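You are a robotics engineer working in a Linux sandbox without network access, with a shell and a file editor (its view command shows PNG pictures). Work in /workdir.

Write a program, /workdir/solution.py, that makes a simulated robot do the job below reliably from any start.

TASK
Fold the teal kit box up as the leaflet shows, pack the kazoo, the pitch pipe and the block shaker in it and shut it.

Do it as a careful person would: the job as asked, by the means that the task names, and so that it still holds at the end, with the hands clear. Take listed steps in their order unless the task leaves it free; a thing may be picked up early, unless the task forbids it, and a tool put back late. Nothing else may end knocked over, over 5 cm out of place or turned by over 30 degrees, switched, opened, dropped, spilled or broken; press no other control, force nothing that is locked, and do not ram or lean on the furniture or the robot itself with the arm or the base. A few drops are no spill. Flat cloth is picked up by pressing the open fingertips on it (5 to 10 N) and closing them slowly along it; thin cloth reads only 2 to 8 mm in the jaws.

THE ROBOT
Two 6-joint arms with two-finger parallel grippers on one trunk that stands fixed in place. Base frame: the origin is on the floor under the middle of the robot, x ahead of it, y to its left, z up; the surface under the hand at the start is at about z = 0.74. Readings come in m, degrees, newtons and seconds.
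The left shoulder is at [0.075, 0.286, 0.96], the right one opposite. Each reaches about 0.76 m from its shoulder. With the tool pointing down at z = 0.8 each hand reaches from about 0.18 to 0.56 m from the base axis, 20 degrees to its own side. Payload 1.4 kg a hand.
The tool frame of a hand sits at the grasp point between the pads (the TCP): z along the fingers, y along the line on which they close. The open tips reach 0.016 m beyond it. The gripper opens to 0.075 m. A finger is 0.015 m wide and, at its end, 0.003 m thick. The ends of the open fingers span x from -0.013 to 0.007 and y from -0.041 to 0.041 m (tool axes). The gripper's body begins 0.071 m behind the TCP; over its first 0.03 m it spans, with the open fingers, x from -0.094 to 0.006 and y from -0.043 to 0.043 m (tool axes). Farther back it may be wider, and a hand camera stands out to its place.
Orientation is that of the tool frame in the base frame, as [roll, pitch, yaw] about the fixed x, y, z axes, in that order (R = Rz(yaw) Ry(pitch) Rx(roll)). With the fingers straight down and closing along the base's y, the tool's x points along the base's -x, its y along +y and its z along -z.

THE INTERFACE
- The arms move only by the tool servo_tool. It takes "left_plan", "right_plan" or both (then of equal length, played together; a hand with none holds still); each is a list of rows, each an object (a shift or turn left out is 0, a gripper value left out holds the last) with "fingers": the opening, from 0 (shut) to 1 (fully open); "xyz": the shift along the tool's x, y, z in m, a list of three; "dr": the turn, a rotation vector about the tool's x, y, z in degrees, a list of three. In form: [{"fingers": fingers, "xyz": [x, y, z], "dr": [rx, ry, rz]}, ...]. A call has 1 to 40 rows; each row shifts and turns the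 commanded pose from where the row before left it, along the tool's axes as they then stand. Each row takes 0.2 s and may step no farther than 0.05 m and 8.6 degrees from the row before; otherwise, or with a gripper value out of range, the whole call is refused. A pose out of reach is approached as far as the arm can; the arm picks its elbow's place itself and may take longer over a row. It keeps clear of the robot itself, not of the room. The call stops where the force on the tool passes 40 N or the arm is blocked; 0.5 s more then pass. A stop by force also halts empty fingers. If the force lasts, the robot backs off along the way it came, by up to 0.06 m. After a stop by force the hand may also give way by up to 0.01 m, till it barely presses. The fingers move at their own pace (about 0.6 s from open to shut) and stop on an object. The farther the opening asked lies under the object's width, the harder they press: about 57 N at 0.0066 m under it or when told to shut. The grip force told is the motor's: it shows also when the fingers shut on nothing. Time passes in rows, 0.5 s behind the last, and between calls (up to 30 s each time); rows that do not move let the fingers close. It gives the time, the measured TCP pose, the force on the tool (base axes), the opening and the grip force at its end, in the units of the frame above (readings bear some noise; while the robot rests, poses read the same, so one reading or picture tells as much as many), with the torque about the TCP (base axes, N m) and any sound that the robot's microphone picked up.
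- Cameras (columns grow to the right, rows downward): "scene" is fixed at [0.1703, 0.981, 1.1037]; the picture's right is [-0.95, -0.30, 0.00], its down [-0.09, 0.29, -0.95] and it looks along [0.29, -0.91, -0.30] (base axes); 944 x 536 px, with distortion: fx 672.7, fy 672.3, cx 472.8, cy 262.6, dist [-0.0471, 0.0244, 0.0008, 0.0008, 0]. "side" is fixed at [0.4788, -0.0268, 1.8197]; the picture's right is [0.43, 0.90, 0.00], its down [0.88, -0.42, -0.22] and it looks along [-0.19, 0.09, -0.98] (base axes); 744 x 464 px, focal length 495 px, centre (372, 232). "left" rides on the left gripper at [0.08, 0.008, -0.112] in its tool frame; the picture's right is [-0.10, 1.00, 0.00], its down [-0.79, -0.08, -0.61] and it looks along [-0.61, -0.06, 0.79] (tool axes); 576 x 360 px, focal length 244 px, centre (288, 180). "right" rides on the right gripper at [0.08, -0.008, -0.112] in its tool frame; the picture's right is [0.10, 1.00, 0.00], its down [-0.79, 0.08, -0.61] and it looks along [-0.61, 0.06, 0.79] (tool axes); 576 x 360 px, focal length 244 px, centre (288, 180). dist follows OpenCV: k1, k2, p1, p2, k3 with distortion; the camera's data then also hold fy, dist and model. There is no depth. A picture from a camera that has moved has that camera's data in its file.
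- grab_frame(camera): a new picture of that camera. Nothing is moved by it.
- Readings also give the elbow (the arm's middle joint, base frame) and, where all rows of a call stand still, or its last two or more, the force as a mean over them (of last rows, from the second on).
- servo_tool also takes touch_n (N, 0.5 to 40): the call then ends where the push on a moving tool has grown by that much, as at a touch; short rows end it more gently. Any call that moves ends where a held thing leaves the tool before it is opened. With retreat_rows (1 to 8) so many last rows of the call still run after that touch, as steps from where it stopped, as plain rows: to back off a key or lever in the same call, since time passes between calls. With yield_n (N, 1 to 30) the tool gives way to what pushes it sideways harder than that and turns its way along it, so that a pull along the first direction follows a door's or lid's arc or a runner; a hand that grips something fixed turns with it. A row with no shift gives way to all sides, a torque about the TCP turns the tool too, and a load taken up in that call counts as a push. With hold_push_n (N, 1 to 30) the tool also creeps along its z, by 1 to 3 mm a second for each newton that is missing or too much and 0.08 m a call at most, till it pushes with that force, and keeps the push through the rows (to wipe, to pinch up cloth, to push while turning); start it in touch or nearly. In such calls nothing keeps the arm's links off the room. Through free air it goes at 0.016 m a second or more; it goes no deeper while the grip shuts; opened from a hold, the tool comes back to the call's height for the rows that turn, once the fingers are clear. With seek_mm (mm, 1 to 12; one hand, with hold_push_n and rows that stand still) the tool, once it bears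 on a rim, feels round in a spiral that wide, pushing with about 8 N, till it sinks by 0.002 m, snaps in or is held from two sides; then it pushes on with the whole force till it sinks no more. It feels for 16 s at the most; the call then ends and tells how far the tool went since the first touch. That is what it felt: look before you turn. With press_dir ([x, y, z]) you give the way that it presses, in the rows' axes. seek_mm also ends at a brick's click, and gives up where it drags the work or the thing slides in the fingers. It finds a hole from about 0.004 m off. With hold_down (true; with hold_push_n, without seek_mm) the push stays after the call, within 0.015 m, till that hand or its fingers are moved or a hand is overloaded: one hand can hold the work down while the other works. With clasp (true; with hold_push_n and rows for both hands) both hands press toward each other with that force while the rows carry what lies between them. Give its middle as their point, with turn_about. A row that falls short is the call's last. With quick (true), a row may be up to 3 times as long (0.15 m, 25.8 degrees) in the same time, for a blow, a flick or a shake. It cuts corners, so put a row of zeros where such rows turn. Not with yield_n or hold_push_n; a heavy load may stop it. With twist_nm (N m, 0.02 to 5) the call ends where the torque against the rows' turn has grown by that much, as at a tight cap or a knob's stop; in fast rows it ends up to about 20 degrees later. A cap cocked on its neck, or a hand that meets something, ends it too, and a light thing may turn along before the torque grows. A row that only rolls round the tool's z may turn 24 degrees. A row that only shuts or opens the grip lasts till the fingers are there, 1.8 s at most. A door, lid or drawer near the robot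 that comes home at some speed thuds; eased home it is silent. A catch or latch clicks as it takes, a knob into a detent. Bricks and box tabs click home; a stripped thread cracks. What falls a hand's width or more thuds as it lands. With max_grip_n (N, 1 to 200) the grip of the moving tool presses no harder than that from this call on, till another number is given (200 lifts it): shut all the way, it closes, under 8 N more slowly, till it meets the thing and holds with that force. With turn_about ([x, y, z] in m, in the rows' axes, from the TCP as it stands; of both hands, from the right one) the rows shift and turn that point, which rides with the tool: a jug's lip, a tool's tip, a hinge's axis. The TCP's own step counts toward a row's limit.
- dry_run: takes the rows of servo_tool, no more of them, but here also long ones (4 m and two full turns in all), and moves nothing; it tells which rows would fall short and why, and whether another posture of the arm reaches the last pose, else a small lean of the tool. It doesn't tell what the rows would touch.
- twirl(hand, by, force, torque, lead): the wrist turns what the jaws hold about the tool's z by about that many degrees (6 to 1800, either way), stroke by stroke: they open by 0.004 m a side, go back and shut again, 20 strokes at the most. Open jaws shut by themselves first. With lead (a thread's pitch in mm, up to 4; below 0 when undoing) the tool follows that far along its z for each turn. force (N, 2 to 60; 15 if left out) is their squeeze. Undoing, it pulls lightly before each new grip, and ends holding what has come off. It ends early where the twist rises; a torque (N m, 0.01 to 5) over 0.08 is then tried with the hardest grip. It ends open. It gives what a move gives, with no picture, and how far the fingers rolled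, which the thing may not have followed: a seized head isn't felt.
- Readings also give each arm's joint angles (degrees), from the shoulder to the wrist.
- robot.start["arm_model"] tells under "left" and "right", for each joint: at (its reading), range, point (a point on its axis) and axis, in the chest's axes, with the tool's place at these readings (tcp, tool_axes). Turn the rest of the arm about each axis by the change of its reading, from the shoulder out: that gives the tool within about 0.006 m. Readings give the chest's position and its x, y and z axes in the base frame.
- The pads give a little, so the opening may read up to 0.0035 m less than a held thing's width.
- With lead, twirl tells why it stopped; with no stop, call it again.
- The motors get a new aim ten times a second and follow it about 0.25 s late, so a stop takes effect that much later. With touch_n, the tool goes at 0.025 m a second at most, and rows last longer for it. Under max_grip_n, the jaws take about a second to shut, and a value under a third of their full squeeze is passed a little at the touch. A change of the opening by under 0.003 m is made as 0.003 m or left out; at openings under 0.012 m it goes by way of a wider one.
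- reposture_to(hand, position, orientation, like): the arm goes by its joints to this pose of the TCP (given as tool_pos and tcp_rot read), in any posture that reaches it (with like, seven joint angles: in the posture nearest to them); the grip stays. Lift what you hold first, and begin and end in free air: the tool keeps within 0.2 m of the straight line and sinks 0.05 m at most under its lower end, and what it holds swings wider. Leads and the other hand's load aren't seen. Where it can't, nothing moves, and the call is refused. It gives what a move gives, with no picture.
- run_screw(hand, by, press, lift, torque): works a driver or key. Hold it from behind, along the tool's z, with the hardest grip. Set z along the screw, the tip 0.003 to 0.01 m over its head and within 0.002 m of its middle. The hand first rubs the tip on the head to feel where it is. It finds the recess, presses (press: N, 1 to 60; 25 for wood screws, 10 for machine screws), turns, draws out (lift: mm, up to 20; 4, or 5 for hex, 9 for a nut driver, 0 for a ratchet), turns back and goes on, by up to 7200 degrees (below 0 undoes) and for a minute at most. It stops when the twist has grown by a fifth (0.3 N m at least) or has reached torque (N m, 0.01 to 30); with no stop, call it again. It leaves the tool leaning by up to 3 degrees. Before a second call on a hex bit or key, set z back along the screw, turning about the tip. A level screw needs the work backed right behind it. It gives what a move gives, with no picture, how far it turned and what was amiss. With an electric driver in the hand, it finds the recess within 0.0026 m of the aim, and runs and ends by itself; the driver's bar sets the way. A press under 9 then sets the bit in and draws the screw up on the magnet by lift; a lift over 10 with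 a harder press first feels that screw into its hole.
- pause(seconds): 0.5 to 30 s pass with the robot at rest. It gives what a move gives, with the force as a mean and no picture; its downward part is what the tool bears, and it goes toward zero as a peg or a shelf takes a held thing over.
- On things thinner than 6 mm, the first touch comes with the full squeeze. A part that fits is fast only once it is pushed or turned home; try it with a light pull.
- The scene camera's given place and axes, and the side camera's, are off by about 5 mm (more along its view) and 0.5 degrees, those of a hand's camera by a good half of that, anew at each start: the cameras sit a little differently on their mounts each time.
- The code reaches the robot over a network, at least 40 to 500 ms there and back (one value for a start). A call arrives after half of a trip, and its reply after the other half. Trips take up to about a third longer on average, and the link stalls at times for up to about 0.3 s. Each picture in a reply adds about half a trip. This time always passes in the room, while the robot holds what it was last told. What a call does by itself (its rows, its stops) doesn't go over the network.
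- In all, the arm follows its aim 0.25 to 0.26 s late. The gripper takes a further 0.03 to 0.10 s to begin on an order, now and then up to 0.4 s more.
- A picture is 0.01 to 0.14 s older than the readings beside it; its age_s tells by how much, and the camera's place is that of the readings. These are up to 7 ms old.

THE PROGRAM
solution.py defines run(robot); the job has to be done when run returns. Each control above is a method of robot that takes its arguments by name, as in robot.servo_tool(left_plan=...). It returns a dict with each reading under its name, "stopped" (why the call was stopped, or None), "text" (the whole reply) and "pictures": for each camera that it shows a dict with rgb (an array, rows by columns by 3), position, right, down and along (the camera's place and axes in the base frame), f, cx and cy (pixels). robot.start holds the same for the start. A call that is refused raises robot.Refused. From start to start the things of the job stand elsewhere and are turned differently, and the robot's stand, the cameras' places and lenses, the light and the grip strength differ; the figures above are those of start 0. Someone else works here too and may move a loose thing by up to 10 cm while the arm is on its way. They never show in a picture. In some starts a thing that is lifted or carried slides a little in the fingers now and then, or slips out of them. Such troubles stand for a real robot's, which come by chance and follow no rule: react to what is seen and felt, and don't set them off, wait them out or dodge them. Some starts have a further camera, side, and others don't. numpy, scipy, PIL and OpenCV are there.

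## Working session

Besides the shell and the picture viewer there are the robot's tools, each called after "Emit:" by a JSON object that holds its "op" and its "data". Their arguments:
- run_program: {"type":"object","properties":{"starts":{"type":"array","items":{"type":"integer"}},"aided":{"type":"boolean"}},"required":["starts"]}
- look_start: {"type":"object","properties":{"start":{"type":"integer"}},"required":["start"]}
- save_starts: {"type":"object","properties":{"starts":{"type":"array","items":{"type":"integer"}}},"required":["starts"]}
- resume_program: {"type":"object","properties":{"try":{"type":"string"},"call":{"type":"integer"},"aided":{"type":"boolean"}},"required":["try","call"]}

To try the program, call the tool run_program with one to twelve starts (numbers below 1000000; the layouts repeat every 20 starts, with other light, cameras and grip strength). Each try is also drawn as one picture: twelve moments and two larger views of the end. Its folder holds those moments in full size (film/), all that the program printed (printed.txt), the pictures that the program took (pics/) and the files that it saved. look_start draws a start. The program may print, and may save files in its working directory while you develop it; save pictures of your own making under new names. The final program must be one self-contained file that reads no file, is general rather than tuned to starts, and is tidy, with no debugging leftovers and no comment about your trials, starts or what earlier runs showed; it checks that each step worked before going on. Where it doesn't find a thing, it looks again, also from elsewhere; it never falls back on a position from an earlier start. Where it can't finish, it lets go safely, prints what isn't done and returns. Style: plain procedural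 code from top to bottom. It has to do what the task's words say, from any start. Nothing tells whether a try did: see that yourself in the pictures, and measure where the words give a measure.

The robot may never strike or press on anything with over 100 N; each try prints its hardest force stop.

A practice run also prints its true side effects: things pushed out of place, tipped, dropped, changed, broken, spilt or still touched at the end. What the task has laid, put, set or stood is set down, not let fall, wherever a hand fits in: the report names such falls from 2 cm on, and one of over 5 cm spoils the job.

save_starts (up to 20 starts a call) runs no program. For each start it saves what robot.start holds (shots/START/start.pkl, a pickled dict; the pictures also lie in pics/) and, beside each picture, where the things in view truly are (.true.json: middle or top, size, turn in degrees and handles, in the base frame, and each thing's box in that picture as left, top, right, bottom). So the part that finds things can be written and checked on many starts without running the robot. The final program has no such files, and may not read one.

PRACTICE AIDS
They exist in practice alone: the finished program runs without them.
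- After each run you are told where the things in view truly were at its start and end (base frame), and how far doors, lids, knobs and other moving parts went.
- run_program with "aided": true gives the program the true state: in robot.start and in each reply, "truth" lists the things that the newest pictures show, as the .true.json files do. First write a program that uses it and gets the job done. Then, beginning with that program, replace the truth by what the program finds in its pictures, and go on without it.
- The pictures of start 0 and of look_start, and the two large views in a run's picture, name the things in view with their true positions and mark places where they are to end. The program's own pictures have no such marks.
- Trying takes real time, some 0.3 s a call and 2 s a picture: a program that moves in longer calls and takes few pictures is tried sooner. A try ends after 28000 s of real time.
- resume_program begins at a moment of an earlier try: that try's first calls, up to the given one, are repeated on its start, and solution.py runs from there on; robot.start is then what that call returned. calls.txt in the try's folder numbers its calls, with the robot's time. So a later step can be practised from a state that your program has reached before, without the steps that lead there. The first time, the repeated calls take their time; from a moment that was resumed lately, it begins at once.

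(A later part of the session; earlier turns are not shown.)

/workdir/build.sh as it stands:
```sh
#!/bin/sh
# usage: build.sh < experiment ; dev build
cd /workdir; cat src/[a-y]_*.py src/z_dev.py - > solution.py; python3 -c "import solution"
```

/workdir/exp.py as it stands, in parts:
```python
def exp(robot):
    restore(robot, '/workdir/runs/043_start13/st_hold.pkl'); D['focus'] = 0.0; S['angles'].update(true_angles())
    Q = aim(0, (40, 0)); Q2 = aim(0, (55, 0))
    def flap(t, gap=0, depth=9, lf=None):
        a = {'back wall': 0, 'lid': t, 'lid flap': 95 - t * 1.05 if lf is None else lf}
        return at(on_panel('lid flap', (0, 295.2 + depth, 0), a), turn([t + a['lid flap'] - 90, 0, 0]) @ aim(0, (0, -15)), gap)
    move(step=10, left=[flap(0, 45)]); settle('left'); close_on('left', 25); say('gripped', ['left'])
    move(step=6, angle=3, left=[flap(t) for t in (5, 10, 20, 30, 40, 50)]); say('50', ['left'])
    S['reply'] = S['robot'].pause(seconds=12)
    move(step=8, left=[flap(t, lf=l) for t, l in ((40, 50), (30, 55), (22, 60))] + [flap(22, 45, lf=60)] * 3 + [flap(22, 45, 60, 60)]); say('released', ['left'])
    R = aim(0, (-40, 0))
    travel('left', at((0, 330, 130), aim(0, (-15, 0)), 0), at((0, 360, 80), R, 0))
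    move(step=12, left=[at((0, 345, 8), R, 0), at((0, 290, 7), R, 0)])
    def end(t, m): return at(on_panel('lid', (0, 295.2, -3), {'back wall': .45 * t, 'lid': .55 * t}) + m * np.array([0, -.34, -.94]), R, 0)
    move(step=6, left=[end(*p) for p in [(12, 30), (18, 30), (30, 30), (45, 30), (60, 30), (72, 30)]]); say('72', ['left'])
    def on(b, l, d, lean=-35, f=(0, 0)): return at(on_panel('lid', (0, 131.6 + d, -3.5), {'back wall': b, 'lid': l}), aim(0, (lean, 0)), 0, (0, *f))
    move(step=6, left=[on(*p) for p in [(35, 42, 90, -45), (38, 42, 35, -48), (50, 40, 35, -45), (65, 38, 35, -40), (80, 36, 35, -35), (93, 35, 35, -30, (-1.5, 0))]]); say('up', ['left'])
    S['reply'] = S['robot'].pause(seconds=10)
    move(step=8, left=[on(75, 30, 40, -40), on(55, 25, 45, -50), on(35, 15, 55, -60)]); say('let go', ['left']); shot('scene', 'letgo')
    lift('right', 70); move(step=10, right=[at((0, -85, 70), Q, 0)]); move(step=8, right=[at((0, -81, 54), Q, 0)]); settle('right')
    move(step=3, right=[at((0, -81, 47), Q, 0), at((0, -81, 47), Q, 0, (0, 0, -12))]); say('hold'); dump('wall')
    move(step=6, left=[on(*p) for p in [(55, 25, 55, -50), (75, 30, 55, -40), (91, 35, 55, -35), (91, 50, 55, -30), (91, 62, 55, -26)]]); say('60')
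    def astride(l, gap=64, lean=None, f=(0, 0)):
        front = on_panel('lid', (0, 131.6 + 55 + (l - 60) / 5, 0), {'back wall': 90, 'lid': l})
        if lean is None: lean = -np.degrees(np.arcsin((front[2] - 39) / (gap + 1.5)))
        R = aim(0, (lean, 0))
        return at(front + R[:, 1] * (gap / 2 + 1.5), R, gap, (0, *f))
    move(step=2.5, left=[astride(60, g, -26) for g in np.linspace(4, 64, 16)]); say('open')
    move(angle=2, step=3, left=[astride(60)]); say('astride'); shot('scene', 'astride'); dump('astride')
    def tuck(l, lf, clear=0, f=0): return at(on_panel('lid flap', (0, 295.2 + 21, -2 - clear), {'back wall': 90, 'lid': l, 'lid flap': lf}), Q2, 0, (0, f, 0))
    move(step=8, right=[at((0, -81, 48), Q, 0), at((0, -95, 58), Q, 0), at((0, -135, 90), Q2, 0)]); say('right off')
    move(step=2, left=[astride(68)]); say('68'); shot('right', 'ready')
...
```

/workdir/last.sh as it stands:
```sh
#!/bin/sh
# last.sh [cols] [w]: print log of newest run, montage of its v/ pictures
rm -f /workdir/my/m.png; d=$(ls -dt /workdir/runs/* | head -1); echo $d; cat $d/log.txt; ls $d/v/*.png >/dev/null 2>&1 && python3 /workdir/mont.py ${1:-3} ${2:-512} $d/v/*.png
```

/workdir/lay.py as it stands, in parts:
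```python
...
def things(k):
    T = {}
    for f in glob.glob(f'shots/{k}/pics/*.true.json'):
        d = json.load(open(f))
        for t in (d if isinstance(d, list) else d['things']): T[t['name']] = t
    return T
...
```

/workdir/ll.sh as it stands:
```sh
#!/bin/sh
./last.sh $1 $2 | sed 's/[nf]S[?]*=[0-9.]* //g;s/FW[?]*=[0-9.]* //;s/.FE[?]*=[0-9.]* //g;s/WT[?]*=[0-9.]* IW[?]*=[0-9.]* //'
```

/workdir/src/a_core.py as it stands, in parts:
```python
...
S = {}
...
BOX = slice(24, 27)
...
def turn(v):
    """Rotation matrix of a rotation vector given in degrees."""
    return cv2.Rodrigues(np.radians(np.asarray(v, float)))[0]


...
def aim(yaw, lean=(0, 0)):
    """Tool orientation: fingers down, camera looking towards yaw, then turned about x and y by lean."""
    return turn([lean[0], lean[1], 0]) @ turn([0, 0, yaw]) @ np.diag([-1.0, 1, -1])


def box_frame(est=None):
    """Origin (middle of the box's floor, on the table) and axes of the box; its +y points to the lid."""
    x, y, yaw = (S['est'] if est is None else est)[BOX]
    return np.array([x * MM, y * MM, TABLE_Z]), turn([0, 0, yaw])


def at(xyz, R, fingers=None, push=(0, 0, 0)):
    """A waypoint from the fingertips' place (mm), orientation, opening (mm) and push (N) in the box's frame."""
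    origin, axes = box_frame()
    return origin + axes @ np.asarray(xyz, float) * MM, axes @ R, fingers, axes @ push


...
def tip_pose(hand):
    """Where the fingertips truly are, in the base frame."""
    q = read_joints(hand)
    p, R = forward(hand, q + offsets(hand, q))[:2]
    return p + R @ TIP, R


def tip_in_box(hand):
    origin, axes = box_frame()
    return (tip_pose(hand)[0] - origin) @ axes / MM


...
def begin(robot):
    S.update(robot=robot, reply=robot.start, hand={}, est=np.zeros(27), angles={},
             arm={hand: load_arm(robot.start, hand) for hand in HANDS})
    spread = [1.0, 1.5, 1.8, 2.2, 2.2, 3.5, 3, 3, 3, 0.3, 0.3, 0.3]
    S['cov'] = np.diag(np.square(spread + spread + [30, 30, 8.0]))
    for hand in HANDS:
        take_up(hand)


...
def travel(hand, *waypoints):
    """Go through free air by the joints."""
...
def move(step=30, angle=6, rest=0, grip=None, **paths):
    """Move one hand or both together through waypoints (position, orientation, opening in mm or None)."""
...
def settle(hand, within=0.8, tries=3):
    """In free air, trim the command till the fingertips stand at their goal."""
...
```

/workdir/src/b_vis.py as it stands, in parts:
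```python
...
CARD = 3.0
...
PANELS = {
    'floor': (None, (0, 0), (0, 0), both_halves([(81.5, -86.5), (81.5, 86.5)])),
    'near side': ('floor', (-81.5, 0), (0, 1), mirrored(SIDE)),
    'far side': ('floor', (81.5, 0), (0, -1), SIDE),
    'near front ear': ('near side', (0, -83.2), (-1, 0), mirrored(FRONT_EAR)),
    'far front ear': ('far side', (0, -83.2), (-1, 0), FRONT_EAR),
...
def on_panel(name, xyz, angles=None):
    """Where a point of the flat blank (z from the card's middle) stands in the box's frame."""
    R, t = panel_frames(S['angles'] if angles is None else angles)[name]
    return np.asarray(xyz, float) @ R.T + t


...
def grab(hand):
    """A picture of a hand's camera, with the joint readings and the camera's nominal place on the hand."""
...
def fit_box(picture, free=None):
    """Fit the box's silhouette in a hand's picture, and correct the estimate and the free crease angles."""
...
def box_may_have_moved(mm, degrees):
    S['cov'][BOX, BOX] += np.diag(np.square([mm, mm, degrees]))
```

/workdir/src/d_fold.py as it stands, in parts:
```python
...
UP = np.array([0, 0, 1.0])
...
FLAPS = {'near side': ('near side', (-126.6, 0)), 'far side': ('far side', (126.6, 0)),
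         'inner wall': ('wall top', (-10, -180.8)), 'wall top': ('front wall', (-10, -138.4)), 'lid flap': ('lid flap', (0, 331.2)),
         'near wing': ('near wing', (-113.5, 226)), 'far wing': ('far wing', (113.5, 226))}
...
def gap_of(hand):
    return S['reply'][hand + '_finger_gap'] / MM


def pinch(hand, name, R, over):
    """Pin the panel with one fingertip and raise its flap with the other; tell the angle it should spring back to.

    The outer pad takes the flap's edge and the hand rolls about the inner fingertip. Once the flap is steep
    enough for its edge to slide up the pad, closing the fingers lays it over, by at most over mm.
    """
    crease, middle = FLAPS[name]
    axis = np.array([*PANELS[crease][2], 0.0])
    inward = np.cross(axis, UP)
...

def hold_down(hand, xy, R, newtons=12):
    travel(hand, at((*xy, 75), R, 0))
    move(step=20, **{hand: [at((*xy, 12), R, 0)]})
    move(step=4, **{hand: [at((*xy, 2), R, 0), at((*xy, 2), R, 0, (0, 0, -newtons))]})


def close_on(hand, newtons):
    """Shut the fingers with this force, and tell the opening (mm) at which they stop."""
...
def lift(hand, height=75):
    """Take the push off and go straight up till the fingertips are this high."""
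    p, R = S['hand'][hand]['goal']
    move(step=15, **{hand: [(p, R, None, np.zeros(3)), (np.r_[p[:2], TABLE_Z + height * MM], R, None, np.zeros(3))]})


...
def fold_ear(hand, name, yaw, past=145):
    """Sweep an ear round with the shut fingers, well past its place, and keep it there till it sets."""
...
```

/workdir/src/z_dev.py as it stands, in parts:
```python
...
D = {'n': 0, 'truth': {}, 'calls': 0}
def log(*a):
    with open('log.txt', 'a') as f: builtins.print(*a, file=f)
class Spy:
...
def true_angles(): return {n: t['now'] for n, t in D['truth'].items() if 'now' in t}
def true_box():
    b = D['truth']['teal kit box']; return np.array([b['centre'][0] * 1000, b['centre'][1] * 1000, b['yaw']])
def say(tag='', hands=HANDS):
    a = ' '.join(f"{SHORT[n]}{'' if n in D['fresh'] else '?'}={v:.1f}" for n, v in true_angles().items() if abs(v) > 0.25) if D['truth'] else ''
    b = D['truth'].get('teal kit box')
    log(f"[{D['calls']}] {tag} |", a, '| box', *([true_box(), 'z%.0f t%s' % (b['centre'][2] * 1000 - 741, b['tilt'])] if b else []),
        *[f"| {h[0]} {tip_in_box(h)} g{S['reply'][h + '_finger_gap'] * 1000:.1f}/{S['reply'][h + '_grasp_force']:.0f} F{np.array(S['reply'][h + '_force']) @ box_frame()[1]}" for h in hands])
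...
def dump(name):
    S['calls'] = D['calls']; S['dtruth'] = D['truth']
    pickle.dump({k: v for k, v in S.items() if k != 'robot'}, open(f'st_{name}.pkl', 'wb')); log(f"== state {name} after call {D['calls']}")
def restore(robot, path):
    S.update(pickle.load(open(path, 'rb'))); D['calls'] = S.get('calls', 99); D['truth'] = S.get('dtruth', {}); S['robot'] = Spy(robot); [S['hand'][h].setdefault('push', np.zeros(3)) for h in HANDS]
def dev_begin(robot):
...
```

```bash
cd /workdir; cp src/d_fold.py my/d_fold_v3.py
cp exp.py exp046.py
python3 - <<'EOF'
s = open('src/d_fold.py').read()
a, b = s.index('def pinch('), s.index('def hold_down')
new = '''def pinch(hand, name, R, top):
    """Pin a panel with one fingertip and bend its flap to the angle top with the other; tell whether it went.

    The outer pad takes the flap's edge and the hand rolls about the inner fingertip. Each such stroke leaves the
    flap steeper; once its edge slides up the pad, closing the fingers lays it over.
    """
    crease, middle = FLAPS[name]
    axis = np.array([*PANELS[crease][2], 0.0])
    inward = np.cross(axis, UP)
    depth = (np.array([*PANELS[crease][1], 0]) - [*middle, 0]) @ inward
    hinge = np.array([*middle, 2.0]) + depth * inward
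    edge = on_panel(name, (*middle, 0))
    outside = (hinge - edge) @ inward
    wanted = min(26, 67 - depth)
    cos, sin = np.cos(np.radians(ROLL)), np.sin(np.radians(ROLL))

    def pose(roll, gap, order, push=18, z=0):
        Q = turn(axis * roll)
        return at(hinge + (wanted - S['landing'].get(name, 0)) * inward + z * UP - Q @ inward * gap / 2, Q @ R, order, (0, 0, -push))

    def note(tag):
        y = box_frame()[1].T @ tip_pose(hand)[1][:, 1]; y *= np.sign(y @ inward); r = -np.degrees(np.arcsin(y[2]))
        D['notes'].append(f"{tag} r{r:.0f} i{(tip_in_box(hand) + y * gap_of(hand) / 2 - hinge) @ inward:.0f} g{gap_of(hand):.1f}/{S['reply'][hand + '_grasp_force']:.0f} F{S['reply'][hand + '_force'][2]:.0f} A{sum(true_angles().get(c, 0) for c in {crease, name}):.0f}")

    D['notes'] = []
    inside, laid = wanted, False
    move(step=15, grip=200, **{hand: [pose(-2, 75, 75, 0, edge[2] + 20), pose(-2, 75, 75, 0, 6)]})
    settle(hand)
    move(step=4, **{hand: [pose(-2, 75, 75, 0, 1), pose(-2, 75, 75)]})
    for stroke in range(5):
        steep = inside * cos + 0.55 * depth
        move(step=2.5, grip=16, rest=4, **{hand: [pose(-2, max(steep, inside + outside), steep)]})
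        gap = gap_of(hand); note('closed')
        if stroke == 0 and gap > steep + 2 and outside > 0.85 * depth:
            inside = gap + 0.5 - outside
            S['landing'][name] = S['landing'].get(name, 0) + inside - wanted
            wanted = inside
            steep = inside * cos + 0.55 * depth
        high = np.sqrt(max(1, depth ** 2 - (gap + 0.5 - inside) ** 2))
        rolls = np.r_[np.arange(-1.2, 4, 0.8), np.arange(4, ROLL + 0.1, 1.5)] if high < 12 else np.arange(1, ROLL + 0.1, 3)
        gaps = inside * np.cos(np.radians(rolls)) + np.sqrt(np.maximum(0, depth ** 2 - (high + inside * np.sin(np.radians(rolls))) ** 2))
        move(rest=3, **{hand: [pose(roll, max(steep, g - 2), steep, 20) for roll, g in zip(rolls, gaps)]}); note(f'a{inside:.1f} rolled')
        if gap_of(hand) < steep + 2 and high > 8:
            slope = np.radians(180 - top - 5)
            least = (inside * np.sin(slope) - CARD / 2 * np.cos(slope)) / np.sin(slope + np.radians(ROLL))
            move(rest=5, **{hand: [pose(ROLL, g, g - 1, 22) for g in np.arange(least, steep, 3.2)[::-1]]}); note(f'over {least:.1f}')
            laid = S['reply'][hand + '_grasp_force'] > 2
        S['reply'] = S['robot'].pause(seconds=14 if laid else 7); note('held')
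        wide = min(75, inside + depth + 6)
        opening = [pose(ROLL, g, g) for g in np.linspace(gap_of(hand), wide, 7)[1:]]
        if laid:
            break
        move(angle=4, grip=200, **{hand: opening + [pose(ROLL, wide, wide), pose(-2, wide, wide)]})
        outside = depth * np.cos(np.radians(25))
    else:
        opening = []
    move(step=12, grip=200, **{hand: opening + [pose(ROLL, wide, wide, 0), pose(ROLL, wide, wide, 0, 15), pose(0, wide, wide, 0, 75)]})
    log('    ', ' | '.join(D['notes']))
    return laid


ROLL = 34


'''
open('src/d_fold.py', 'w').write(s[:a] + new + s[b:])
s = open('src/a_core.py').read().replace("est=np.zeros(27), angles={},", "est=np.zeros(27), angles={}, landing={},")
open('src/a_core.py', 'w').write(s)
s = open('src/z_dev.py').read().replace("S['robot'] = Spy(robot); [", "S['robot'] = Spy(robot); S.setdefault('landing', {}); [")
open('src/z_dev.py', 'w').write(s)
e = open('exp046.py').read()
i = e.index("    def flap(")
j = e.index("    R = aim(0, (-40, 0))")
e = '''def exp(robot):
    restore(robot, '/workdir/runs/039_start13/st_farwing.pkl'); D['focus'] = 0.0; S['angles'].update(true_angles())
    Q = aim(0, (40, 0)); Q2 = aim(0, (55, 0)); say('begin')
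    travel('left', at((0, 270, 80), aim(0), 75))
    c = grab('left'); box_may_have_moved(3, 1); log(fit_box(c), S['fit'][2:], S['est'][BOX])
    log(pinch('left', 'lid flap', aim(0), 112)); say('flap'); S['angles'].update(true_angles())
    travel('left', at((-50, 226, 80), aim(-90), 75))
    c = grab('left'); box_may_have_moved(3, 1); log(fit_box(c), S['fit'][2:], S['est'][BOX])
    log(pinch('left', 'near wing', aim(-90), 156)); say('wing'); S['angles'].update(true_angles())
    travel('right', at((0, -85, 90), Q, 0)); move(step=8, right=[at((0, -81, 54), Q, 0)]); settle('right')
    move(step=3, right=[at((0, -81, 47), Q, 0), at((0, -81, 47), Q, 0, (0, 0, -14))]); say('hold')
    fold_ear('left', 'near back ear', 50, 152); say('ear'); fold_ear('left', 'far back ear', 65, 165); say('ear'); S['angles'].update(true_angles())
    lf0 = S['angles']['lid flap']
    def flap(t, gap=0, depth=9):
        a = {'back wall': 0, 'lid': t, 'lid flap': 85 - t / 2}
        return at(on_panel('lid flap', (0, 295.2 + depth, 0), a), turn([t + a['lid flap'] - 90, 0, 0]) @ aim(0, (0, -15)), gap)
    travel('left', at((0, 250, 110), aim(0), 60), flap(0, 60, 70))
    lift('right', 70); Q1 = aim(0, (30, 0)); move(step=12, right=[at((0, -25, 70), Q1, 0), at((0, -20, 10), Q1, 0)])
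    move(step=3, right=[at((0, -20, 3), Q1, 0), at((0, -20, 3), Q1, 0, (0, 0, -14))]); say('hold'); dump('hold')
    move(step=10, left=[flap(0, 60)]); settle('left'); close_on('left', 25); say('gripped', ['left'])
    move(step=6, angle=3, left=[flap(t) for t in (5, 10, 20, 30, 40, 50, 60)]); say('60', ['left'])
    S['reply'] = S['robot'].pause(seconds=10)
    move(step=8, left=[flap(t) for t in (50, 40, 30)] + [flap(30, 45)] * 3 + [flap(30, 45, 60)]); say('released', ['left'])
''' + e[j:]
open('exp.py', 'w').write(e)
EOF
./build.sh < exp.py
```

```text
(no output)
```

Emit:
{"op": "resume_program", "data": {"try": "039_start13", "call": 416, "aided": true}}

```text
start 13: the program ran to its end; ended at 1118 s after 20 calls; force stops 0; side effects: none; picture: runs/047_start13/film.png
truly, at the start (base frame, m): teal kit box middle [0.365, 0.103, 0.741], turned -3.0 degrees; kazoo middle [0.323, -0.196, 0.753], turned 91.0 degrees; teal kit box inside top [0.365, 0.104, 0.743], turned -3.0 degrees; pitch pipe middle [0.555, -0.205, 0.749], turned 166.0 degrees; block shaker middle [0.412, -0.341, 0.755], turned -123.0 degrees; teal kit box left side middle [0.261, 0.108, 0.741], turned to 0.0 degrees (shut 90.0, open 0.0); teal kit box front wall middle [0.359, -0.007, 0.741], turned to -0.0 degrees (shut 90.0, open 0.0); teal kit box left front ear middle [0.255, -0.003, 0.741], turned to -0.0 degrees (shut 90.0, open 0.0); teal kit box wall top middle [0.357, -0.032, 0.741], turned to -0.0 degrees (shut 90.0, open 0.0); teal kit box inner wall middle [0.356, -0.058, 0.741], turned to 0.0 degrees (shut 90.0, open 0.0); teal kit box back wall middle [0.371, 0.212, 0.741], turned to -0.0 degrees (shut 90.0, open 0.0); teal kit box right side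 middle [0.469, 0.097, 0.741], turned to 0.0 degrees (shut 90.0, open 0.0); teal kit box left back ear middle [0.267, 0.217, 0.741], turned to 0.0 degrees (shut 90.0, open 0.0); teal kit box right front ear middle [0.462, -0.015, 0.741], turned to -0.0 degrees (shut 90.0, open 0.0); teal kit box right back ear middle [0.475, 0.205, 0.741], turned to 0.0 degrees (shut 90.0, open 0.0); leaflet middle [0.61, 0.089, 0.873], turned -91.0 degrees
truly, at the end (base frame, m): teal kit box middle [0.329, 0.08, 0.741], turned 1.0 degrees; kazoo middle [0.323, -0.196, 0.753], turned 91.0 degrees; teal kit box inside top [0.329, 0.081, 0.743], turned 1.0 degrees; pitch pipe middle [0.555, -0.205, 0.749], turned 166.0 degrees; block shaker middle [0.412, -0.341, 0.755], turned -123.0 degrees; teal kit box left lid wing middle [0.244, 0.294, 0.758], turned to 77.9 degrees (shut 90.0, open 0.0); teal kit box lid middle [0.324, 0.293, 0.741], turned to 0.0 degrees (shut 90.0, open 0.0); teal kit box lid flap middle [0.322, 0.39, 0.751], turned to 31.8 degrees (shut 90.0, open 0.0); teal kit box left back ear middle [0.27, 0.165, 0.764], turned to 82.5 degrees (shut 90.0, open 0.0); teal kit box back wall middle [0.327, 0.189, 0.741], turned to -0.0 degrees (shut 90.0, open 0.0); teal kit box right lid wing middle [0.402, 0.297, 0.759], turned to 86.4 degrees (shut 90.0, open 0.0); teal kit box right back ear middle [0.385, 0.172, 0.764], turned to 70.8 degrees (shut 90.0, open 0.0); teal kit box left side middle [0.247, 0.078, 0.764], turned to 88.7 degrees (shut 90.0, open 0.0); yellow patch lead middle [0.345, -0.557, 0.743]; blue patch lead middle [0.265, -0.557, 0.743]; teal kit box right side middle [0.411, 0.081, 0.764], turned to 88.7 degrees (shut 90.0, open 0.0)
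truly, parts that move: teal kit box left side turns from 90 (shut) to 0 (open) degrees: 0 at the start, 0 to 135.7 on the way, 88.7 at the end; teal kit box front wall turns from 90 (shut) to 0 (open) degrees: -0 at the start, -0.1 to 91.6 on the way, 89.4 at the end; teal kit box left front ear turns from 90 (shut) to 0 (open) degrees: -0 at the start, -2.7 to 134.7 on the way, 89.6 at the end; teal kit box wall top turns from 90 (shut) to 0 (open) degrees: -0 at the start, -0 to 124.2 on the way, 81.4 at the end; teal kit box inner wall turns from 90 (shut) to 0 (open) degrees: 0 at the start, -1.9 to 113.2 on the way, 97.6 at the end; teal kit box back wall turns from 90 (shut) to 0 (open) degrees: -0 at the start, -1.6 to 2.5 on the way, -0 at the end; teal kit box right side turns from 90 (shut) to 0 (open) degrees: 0 at the start, 0 to 138 on the way, 88.7 at the end; teal kit box left back ear turns from 90 (shut) to 0 (open) degrees: 0 at the start, -2.7 to 139.8 on the way, 82.5 at the end
```

```bash
cd /workdir; ./ll.sh 3 520 | cut -c1-560 | sed 's/ z0 t0//'
```

```text
/workdir/runs/047_start13
[416] begin | nBE=82.8 fBE=70.8 nW=77.9 fW=86.5 | box [329.  92.   1.] z1 t0 | l [ 86.3 226.2  71. ] g74.9/0 F[-3.8 -0.5  0.8] | r [ -38.  -468.   199.8] g0.0/36 F[ 2.4 -0.7  0. ]
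142 (142, 153, array([-1.8, -1.1,  0.4, -0.1, -0.1,  0.3])) [331.6  87.6   0.2]
     closed r-2 i23 g60.5/14 F17 A0 | a25.0 rolled r34 i16 g42.2/4 F16 A49 | held r34 i16 g42.2/4 F16 A49 | closed r-1 i14 g42.9/13 F19 A26 | a25.0 rolled r35 i17 g39.7/0 F17 A64 | over 21.8 r37 i14 g32.3/14 F20 A56 | held r37 i15 g32.3/14 F20 A56
True
[432] flap | nBE=82.5 fBE=70.8 nW=77.9 LF=31.8 fW=86.4 | box [329.  80.   1.] | l [  0.4 304.   77.4] g66.9/0 F[-1.7 -0.8 -0.9] | r [ -36.1 -468.8  199.5] g0.0/36 F[ 3.2 -0.2  0.6]
93 (93, 124, array([ 1.8,  6.2, -0.8,  0.1,  0. , -0.2])) [331.   82.3   0.5]
ERR Failed('a move was cut short: ["left hand out of reach, approached as far as the arm can: row 8 (row 8: the arm would meet the robot\'s body; short by 0.009 m and 0.0 degrees)"]') ["exp:log(pinch('left', 'near wing', aim(-90), 156)); say('wing'); S['angles", 'pinch:move(step=15, grip=200, **{hand: [pose(-2, 75, 75, 0, edge[2] + 20), p', 'move:play({hand: solve(hand, poses[hand] + poses[hand][-1:] * rest) for han', 'play:send({hand: [step_to(hand, *row) for row in path[first:first + 40]] fo']
[435] end | nBE=82.5 fBE=70.8 nW=77.9 LF=31.8 fW=86.4 | box [329.  80.   1.] | l [-92.3 227.5  15.3] g74.9/0 F[0.2 1.2 1.7] | r [ -38.3 -463.3  199.4] g0.0/36 F[ 3.  -0.2  1.2]
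```

```bash
cd /workdir; python3 - <<'EOF'
s = open('src/d_fold.py').read()
s = s.replace("""    move(step=15, grip=200, **{hand: [pose(-2, 75, 75, 0, edge[2] + 20), pose(-2, 75, 75, 0, 6)]})
    settle(hand)
    move(step=4, **{hand: [pose(-2, 75, 75, 0, 1), pose(-2, 75, 75)]})
""", """    wide = min(75, wanted + max(0, outside) + 10 + edge[2] / 5)
    move(step=15, grip=200, **{hand: [pose(-2, wide, wide, 0, edge[2] + 20), pose(-2, wide, wide, 0, 6)]})
    settle(hand)
    move(step=4, **{hand: [pose(-2, wide, wide, 0, 1), pose(-2, wide, wide)]})
""")
s = s.replace("move(step=2.5, grip=16, rest=4, **{hand: [pose(-2, max(steep, inside + outside), steep)]})", "move(step=2.5, grip=15 if stroke == 0 else 11, rest=4, **{hand: [pose(-2, max(steep, inside + outside), steep)]})")
s = s.replace("move(rest=3, **{hand: [pose(roll, max(steep, g - 2), steep, 20) for", "move(rest=3, grip=9, **{hand: [pose(roll, max(steep, g), steep, 22) for")
s = s.replace("move(rest=5, **{hand: [pose(ROLL, g, g - 1, 22)", "move(rest=5, grip=13, **{hand: [pose(ROLL, g, g - 1, 23)")
s = s.replace("""A{sum(true_angles().get(c, 0) for c in {crease, name}):.0f}")""", """A{sum(true_angles().get(c, 0) for c in {crease, name}):.0f} b{(true_box()[:2] - b0) @ inward[:2]:.0f}")""")
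s = s.replace("    D['notes'] = []\n", "    D['notes'] = []; b0 = true_box()[:2]\n")
open('src/d_fold.py', 'w').write(s)
EOF
./build.sh < exp.py
```

```text
(no output)
```

Emit:
{"op": "resume_program", "data": {"try": "039_start13", "call": 416, "aided": true}}

```text
start 13: the program ran to its end; ended at 1132 s after 27 calls; force stops 0; side effects: wb box left dust is still touched; picture: runs/048_start13/film.png
truly, at the start (base frame, m): teal kit box middle [0.365, 0.103, 0.741], turned -3.0 degrees; kazoo middle [0.323, -0.196, 0.753], turned 91.0 degrees; teal kit box inside top [0.365, 0.104, 0.743], turned -3.0 degrees; pitch pipe middle [0.555, -0.205, 0.749], turned 166.0 degrees; block shaker middle [0.412, -0.341, 0.755], turned -123.0 degrees; teal kit box left side middle [0.261, 0.108, 0.741], turned to 0.0 degrees (shut 90.0, open 0.0); teal kit box front wall middle [0.359, -0.007, 0.741], turned to -0.0 degrees (shut 90.0, open 0.0); teal kit box left front ear middle [0.255, -0.003, 0.741], turned to -0.0 degrees (shut 90.0, open 0.0); teal kit box wall top middle [0.357, -0.032, 0.741], turned to -0.0 degrees (shut 90.0, open 0.0); teal kit box inner wall middle [0.356, -0.058, 0.741], turned to 0.0 degrees (shut 90.0, open 0.0); teal kit box back wall middle [0.371, 0.212, 0.741], turned to -0.0 degrees (shut 90.0, open 0.0); teal kit box right side middle [0.469, 0.097, 0.741], turned to 0.0 degrees (shut 90.0, open 0.0); teal kit box left back ear middle [0.267, 0.217, 0.741], turned to 0.0 degrees (shut 90.0, open 0.0); teal kit box right front ear middle [0.462, -0.015, 0.741], turned to -0.0 degrees (shut 90.0, open 0.0); teal kit box right back ear middle [0.475, 0.205, 0.741], turned to 0.0 degrees (shut 90.0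, open 0.0); leaflet middle [0.61, 0.089, 0.873], turned -91.0 degrees
truly, at the end (base frame, m): teal kit box middle [0.329, 0.079, 0.742], turned 1.0 degrees; kazoo middle [0.323, -0.196, 0.753], turned 91.0 degrees; teal kit box inside top [0.329, 0.08, 0.743], turned 1.0 degrees; pitch pipe middle [0.555, -0.205, 0.749], turned 166.0 degrees; block shaker middle [0.412, -0.341, 0.755], turned -123.0 degrees; teal kit box left lid wing middle [0.257, 0.294, 0.757], turned to 118.8 degrees (shut 90.0, open 0.0); teal kit box lid middle [0.325, 0.292, 0.741], turned to 0.0 degrees (shut 90.0, open 0.0); teal kit box lid flap middle [0.324, 0.388, 0.752], turned to 35.0 degrees (shut 90.0, open 0.0); teal kit box back wall middle [0.327, 0.188, 0.742], turned to -0.0 degrees (shut 90.0, open 0.0); teal kit box right lid wing middle [0.403, 0.296, 0.759], turned to 86.4 degrees (shut 90.0, open 0.0); teal kit box left back ear middle [0.271, 0.164, 0.764], turned to 82.5 degrees (shut 90.0, open 0.0); teal kit box right back ear middle [0.385, 0.171, 0.764], turned to 70.8 degrees (shut 90.0, open 0.0); teal kit box left side middle [0.247, 0.077, 0.764], turned to 88.7 degrees (shut 90.0, open 0.0); teal kit box right side middle [0.411, 0.08, 0.764], turned to 88.7 degrees (shut 90.0, open 0.0); yellow patch lead middle [0.345, -0.557, 0.743]; blue patch lead middle [0.265, -0.557, 0.743]
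truly, parts that move: teal kit box left side turns from 90 (shut) to 0 (open) degrees: 0 at the start, 0 to 88.7 on the way, 88.7 at the end; teal kit box front wall turns from 90 (shut) to 0 (open) degrees: -0 at the start, -0 to -0 on the way, -0 at the end; teal kit box left front ear turns from 90 (shut) to 0 (open) degrees: -0 at the start, -0 to -0 on the way, -0 at the end; teal kit box wall top turns from 90 (shut) to 0 (open) degrees: -0 at the start, -0 to -0 on the way, -0 at the end; teal kit box inner wall turns from 90 (shut) to 0 (open) degrees: 0 at the start, 0 to 0 on the way, 0 at the end; teal kit box back wall turns from 90 (shut) to 0 (open) degrees: -0 at the start, -0 to -0 on the way, -0 at the end; teal kit box right side turns from 90 (shut) to 0 (open) degrees: 0 at the start, 0 to 88.7 on the way, 88.7 at the end; teal kit box left back ear turns from 90 (shut) to 0 (open) degrees: 0 at the start, 0 to 82.8 on the way, 82.5 at the end
```

```bash
cd /workdir; ./ll.sh 3 520 | cut -c1-660 | sed 's/ z0 t0//'
```

```text
/workdir/runs/048_start13
[416] begin | nBE=82.8 fBE=70.8 nW=77.9 fW=86.5 | box [329.  92.   1.] z1 t0 | l [ 86.3 226.2  71. ] g74.9/0 F[-3.8 -0.5  0.8] | r [ -38.  -468.   199.8] g0.0/36 F[ 2.4 -0.7  0. ]
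144 (144, 160, array([-2.2, -1.2,  0.5, -0.2, -0.1,  0.3])) [331.8  87.6   0.1]
     closed r-2 i24 g62.4/10 F16 A0 b-3 | a26.9 rolled r34 i20 g45.8/8 F20 A53 b0 | held r34 i20 g45.8/7 F20 A52 b0 | closed r-2 i17 g47.4/10 F19 A27 b0 | a26.9 rolled r35 i19 g41.0/0 F20 A68 b1 | over 23.5 r37 i16 g32.0/11 F20 A58 b11 | held r37 i16 g32.0/11 F20 A58 b11
True
[432] flap | nBE=82.5 fBE=70.8 nW=77.9 LF=35.0 fW=86.4 | box [329.  79.   1.] | l [  1.2 304.6  78.7] g68.5/0 F[-3.8 -1.3 -0.5] | r [ -36.1 -469.   199.7] g0.0/36 F[ 3.1 -0.2  0.6]
98 (98, 124, array([ 1.2,  6.2, -0.8,  0.1,  0. , -0.1])) [331.1  82.3   0.3]
ERR Failed('a move was cut short: stopped in row 13 (left hand): the held thing left the tool; the commanded pose is now the measured one') ["exp:log(pinch('left', 'near wing', aim(-90), 156)); say('wing'); S['angles", 'pinch:move(rest=5, grip=13, **{hand: [pose(ROLL, g, g - 1, 23) for g in np.a', 'move:play({hand: solve(hand, poses[hand] + poses[hand][-1:] * rest) for han', 'play:send({hand: [step_to(hand, *row) for row in path[first:first + 40]] fo']
[442] end | nBE=82.5 fBE=70.8 nW=118.7 LF=35.0 fW=86.4 | box [324.  79.   1.] z2 t1 | l [-80.2 228.1  11. ] g7.4/2 F[-0.4  0.7  0.1] | r [ -36.8 -463.3  199.5] g0.0/36 F[ 0.6 -0.   0.2]
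```

```bash
cd /workdir
cat lay.py; cat off.py; cat rmap.py; python3 - <<'EOF'
import lay
for k in range(20):
    t = lay.things(k)
    print(k, {n.replace('teal kit ',''): (round(v['centre'][0]*1000), round(v['centre'][1]*1000), v.get('yaw')) for n, v in t.items() if n in ('teal kit box','leaflet','kazoo','pitch pipe','block shaker') and 'centre' in v})
print(t['leaflet'])
EOF
```

```text
import json, glob, numpy as np, cv2
import solution as s
def things(k):
    T = {}
    for f in glob.glob(f'shots/{k}/pics/*.true.json'):
        d = json.load(open(f))
        for t in (d if isinstance(d, list) else d['things']): T[t['name']] = t
    return T
if __name__ == '__main__':
    W, H, sc = 400, 330, 310
    big = np.full((4 * H, 5 * W, 3), 255, np.uint8)
    for k in range(20):
        T = things(k); im = big[k // 5 * H:(k // 5 + 1) * H, k % 5 * W:(k % 5 + 1) * W]
        px = lambda p: np.array([W / 2 - p[1] * sc, H - 10 - p[0] * sc]).astype(int)
        def poly(P, c): cv2.polylines(im, [np.array([px(p) for p in P], np.int32)], True, c, 1, cv2.LINE_AA)
        b = T['teal kit box']; R = s.turn([0, 0, b['yaw']])[:2, :2]; o = np.array(b['centre'][:2])
        for n, p in s.PANELS.items(): poly(np.array(p[3]) / 1000 @ R.T + o, (128, 128, 0))
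        for n, t in T.items():
            if 'kit box' in n or 'size' not in t: continue
            Q = s.turn([0, 0, t['yaw']])[:2, :2]; h = np.array(t['size'][:2]) / 2
            poly(np.array([[-1, -1], [1, -1], [1, 1], [-1, 1]]) * h @ Q.T + t['centre'][:2], (0, 0, 200) if n in ('kazoo', 'pitch pipe', 'block shaker') else (90, 90, 90))
        for sg in (1, -1):
            cv2.circle(im, tuple(int(v) for v in px((0.06, sg * 0.3))), 8, (0, 0, 0), -1); cv2.circle(im, tuple(int(v) for v in px((0.06, sg * 0.3))), int(0.5 * sc), (200, 200, 200), 1)
        poly([(0.13, 0.38), (0.13, -0.38), (0, -0.38), (0, 0.38)], (0, 0, 0))
        cv2.putText(im, str(k), (5, 20), 0, 0.6, (0, 0, 0)); cv2.rectangle(im, (0, 0), (W - 1, H - 1), (0, 0, 0))
        l = T.get('leaflet', {'centre': [0, 0], 'yaw': 0}); lb = (np.array(l['centre'][:2]) - o) @ R
        print(k, (o * 1000).round(), b['yaw'], 'leaflet in box', (lb * 1000).round(), round(l['yaw'] - b['yaw'] + 90), [(n[:3], ((np.array(T[n]['centre'][:2]) - o) @ R * 1000).round().astype(int).tolist()) for n in ('kazoo', 'pitch pipe', 'block shaker') if n in T])
    cv2.imwrite('my/lay.png', big)
# offline helper: loads the dev build without a robot
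import pickle,numpy as np
exec(''.join(open(f).read() for f in sorted(__import__('glob').glob('/workdir/src/*.py'))))
class Fake:
    def __init__(s,n): s.start=pickle.load(open(f'/workdir/shots/{n}/start.pkl','rb'))
from off import *
import solution as s, numpy as np
s.begin(Fake(13))
print(s.S['arm']['left']['range'])
def margin(h, p, R):
    best = -99
    for q0 in (s.S['hand'][h]['q'],):
        arm = s.S['arm'][h]
        q, miss = s.inverse(h, p - R @ s.TIP, R, q0, arm['range'] + [-40, 40])
        if miss < 1e-3: best = max(best, np.minimum(q - arm['range'][:, 0], arm['range'][:, 1] - q).min())
    return best
for name, Rs in (('near, yaw-90', [s.aim(-90, (0, -3)), s.aim(-90, (0, 32))]), ('near, yaw+90', [s.aim(90, (0, -3)), s.aim(90, (0, 32))]), ('far yaw-90', [s.aim(-90, (0, 3)), s.aim(-90, (0, -32))]), ('far yaw+90', [s.aim(90, (0, 3)), s.aim(90, (0, -32))]),
    ('IW yaw0', [s.aim(0, (3, 0)), s.aim(0, (-32, 0))]), ('LF yaw0', [s.aim(0, (-3, 0)), s.aim(0, (32, 0))])):
    print(name); print('     ', *['%4d' % y for y in range(600, -250, -50)])
    for x in range(560, 150, -40):
        print('%4d:' % x, *['%4d' % min(margin('left', np.array([x, y, 742]) / 1000, R) for R in Rs) for y in range(600, -250, -50)])
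0 {'box': (450, 160, -3.0), 'kazoo': (480, -272, -97.0), 'pitch pipe': (270, -79, 146.0), 'block shaker': (498, -82, 129.0)}
1 {'box': (292, -78, 6.0), 'kazoo': (223, -314, -73.0), 'pitch pipe': (320, -317, 89.0), 'block shaker': (429, -406, 8.0)}
2 {'box': (378, 158, 11.0), 'kazoo': (453, -155, -132.0), 'pitch pipe': (569, -71, 15.0), 'block shaker': (473, -63, 17.0)}
3 {'box': (302, 80, 4.0), 'kazoo': (207, -195, -138.0), 'pitch pipe': (566, -137, -70.0), 'block shaker': (337, -183, -142.0)}
4 {'box': (391, 55, 30.0), 'kazoo': (284, -300, 66.0), 'pitch pipe': (558, -140, 61.0), 'block shaker': (508, -235, 60.0)}
5 {'box': (290, 202, 29.0), 'kazoo': (502, -173, -157.0), 'pitch pipe': (234, -122, 150.0), 'block shaker': (548, -45, -26.0)}
6 {'box': (482, 163, 24.0), 'kazoo': (415, -81, -4.0), 'pitch pipe': (545, -192, -105.0), 'block shaker': (706, -77, 180.0)}
7 {'box': (311, 119, -3.0), 'kazoo': (350, -164, -100.0), 'pitch pipe': (553, -202, 152.0), 'block shaker': (551, -72, -151.0)}
8 {'box': (433, 174, -3.0), 'kazoo': (333, -59, 142.0), 'pitch pipe': (452, -118, -1.0), 'block shaker': (588, -124, -3.0)}
9 {'box': (392, -92, -8.0), 'kazoo': (240, -278, 141.0), 'pitch pipe': (529, -315, 5.0), 'block shaker': (327, -362, -92.0)}
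10 {'box': (384, 251, -10.0), 'kazoo': (447, -129, -170.0), 'pitch pipe': (426, -13, -10.0), 'block shaker': (290, -6, 150.0)}
11 {'box': (321, 20, -15.0), 'kazoo': (266, -290, -101.0), 'pitch pipe': (479, -306, 161.0), 'block shaker': (452, -212, -53.0)}
12 {'box': (360, 215, 21.0), 'kazoo': (305, -216, 131.0), 'pitch pipe': (376, -81, 48.0), 'block shaker': (485, -54, -6.0)}
13 {'box': (365, 103, -3.0), 'kazoo': (323, -196, 91.0), 'pitch pipe': (555, -205, 166.0), 'block shaker': (412, -341, -123.0), 'leaflet': (610, 89, -91.0)}
14 {'box': (400, 243, 4.0), 'kazoo': (466, -213, 8.0), 'pitch pipe': (467, -30, -28.0), 'block shaker': (332, -147, -2.0)}
15 {'box': (326, 117, 20.0), 'kazoo': (452, -233, 64.0), 'pitch pipe': (243, -270, 179.0), 'block shaker': (248, -138, -145.0)}
16 {'box': (302, 129, 3.0), 'kazoo': (296, -254, 32.0), 'pitch pipe': (200, -140, -154.0), 'block shaker': (425, -207, 19.0), 'leaflet': (566, 144, -85.0)}
17 {'box': (330, 119, -16.0), 'kazoo': (412, -300, 136.0), 'pitch pipe': (351, -132, -118.0), 'block shaker': (535, -151, -61.0), 'leaflet': (611, 128, -91.0)}
18 {'box': (386, 136, 6.0), 'kazoo': (342, -276, 56.0), 'pitch pipe': (460, -216, 15.0), 'block shaker': (340, -111, 96.0)}
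19 {'box': (486, 101, -1.0), 'kazoo': (383, -263, 102.0), 'pitch pipe': (653, -277, 177.0), 'block shaker': (598, -159, 72.0)}Traceback (most recent call last):
  File "<stdin>", line 5, in <module>
KeyError: 'leaflet'
```

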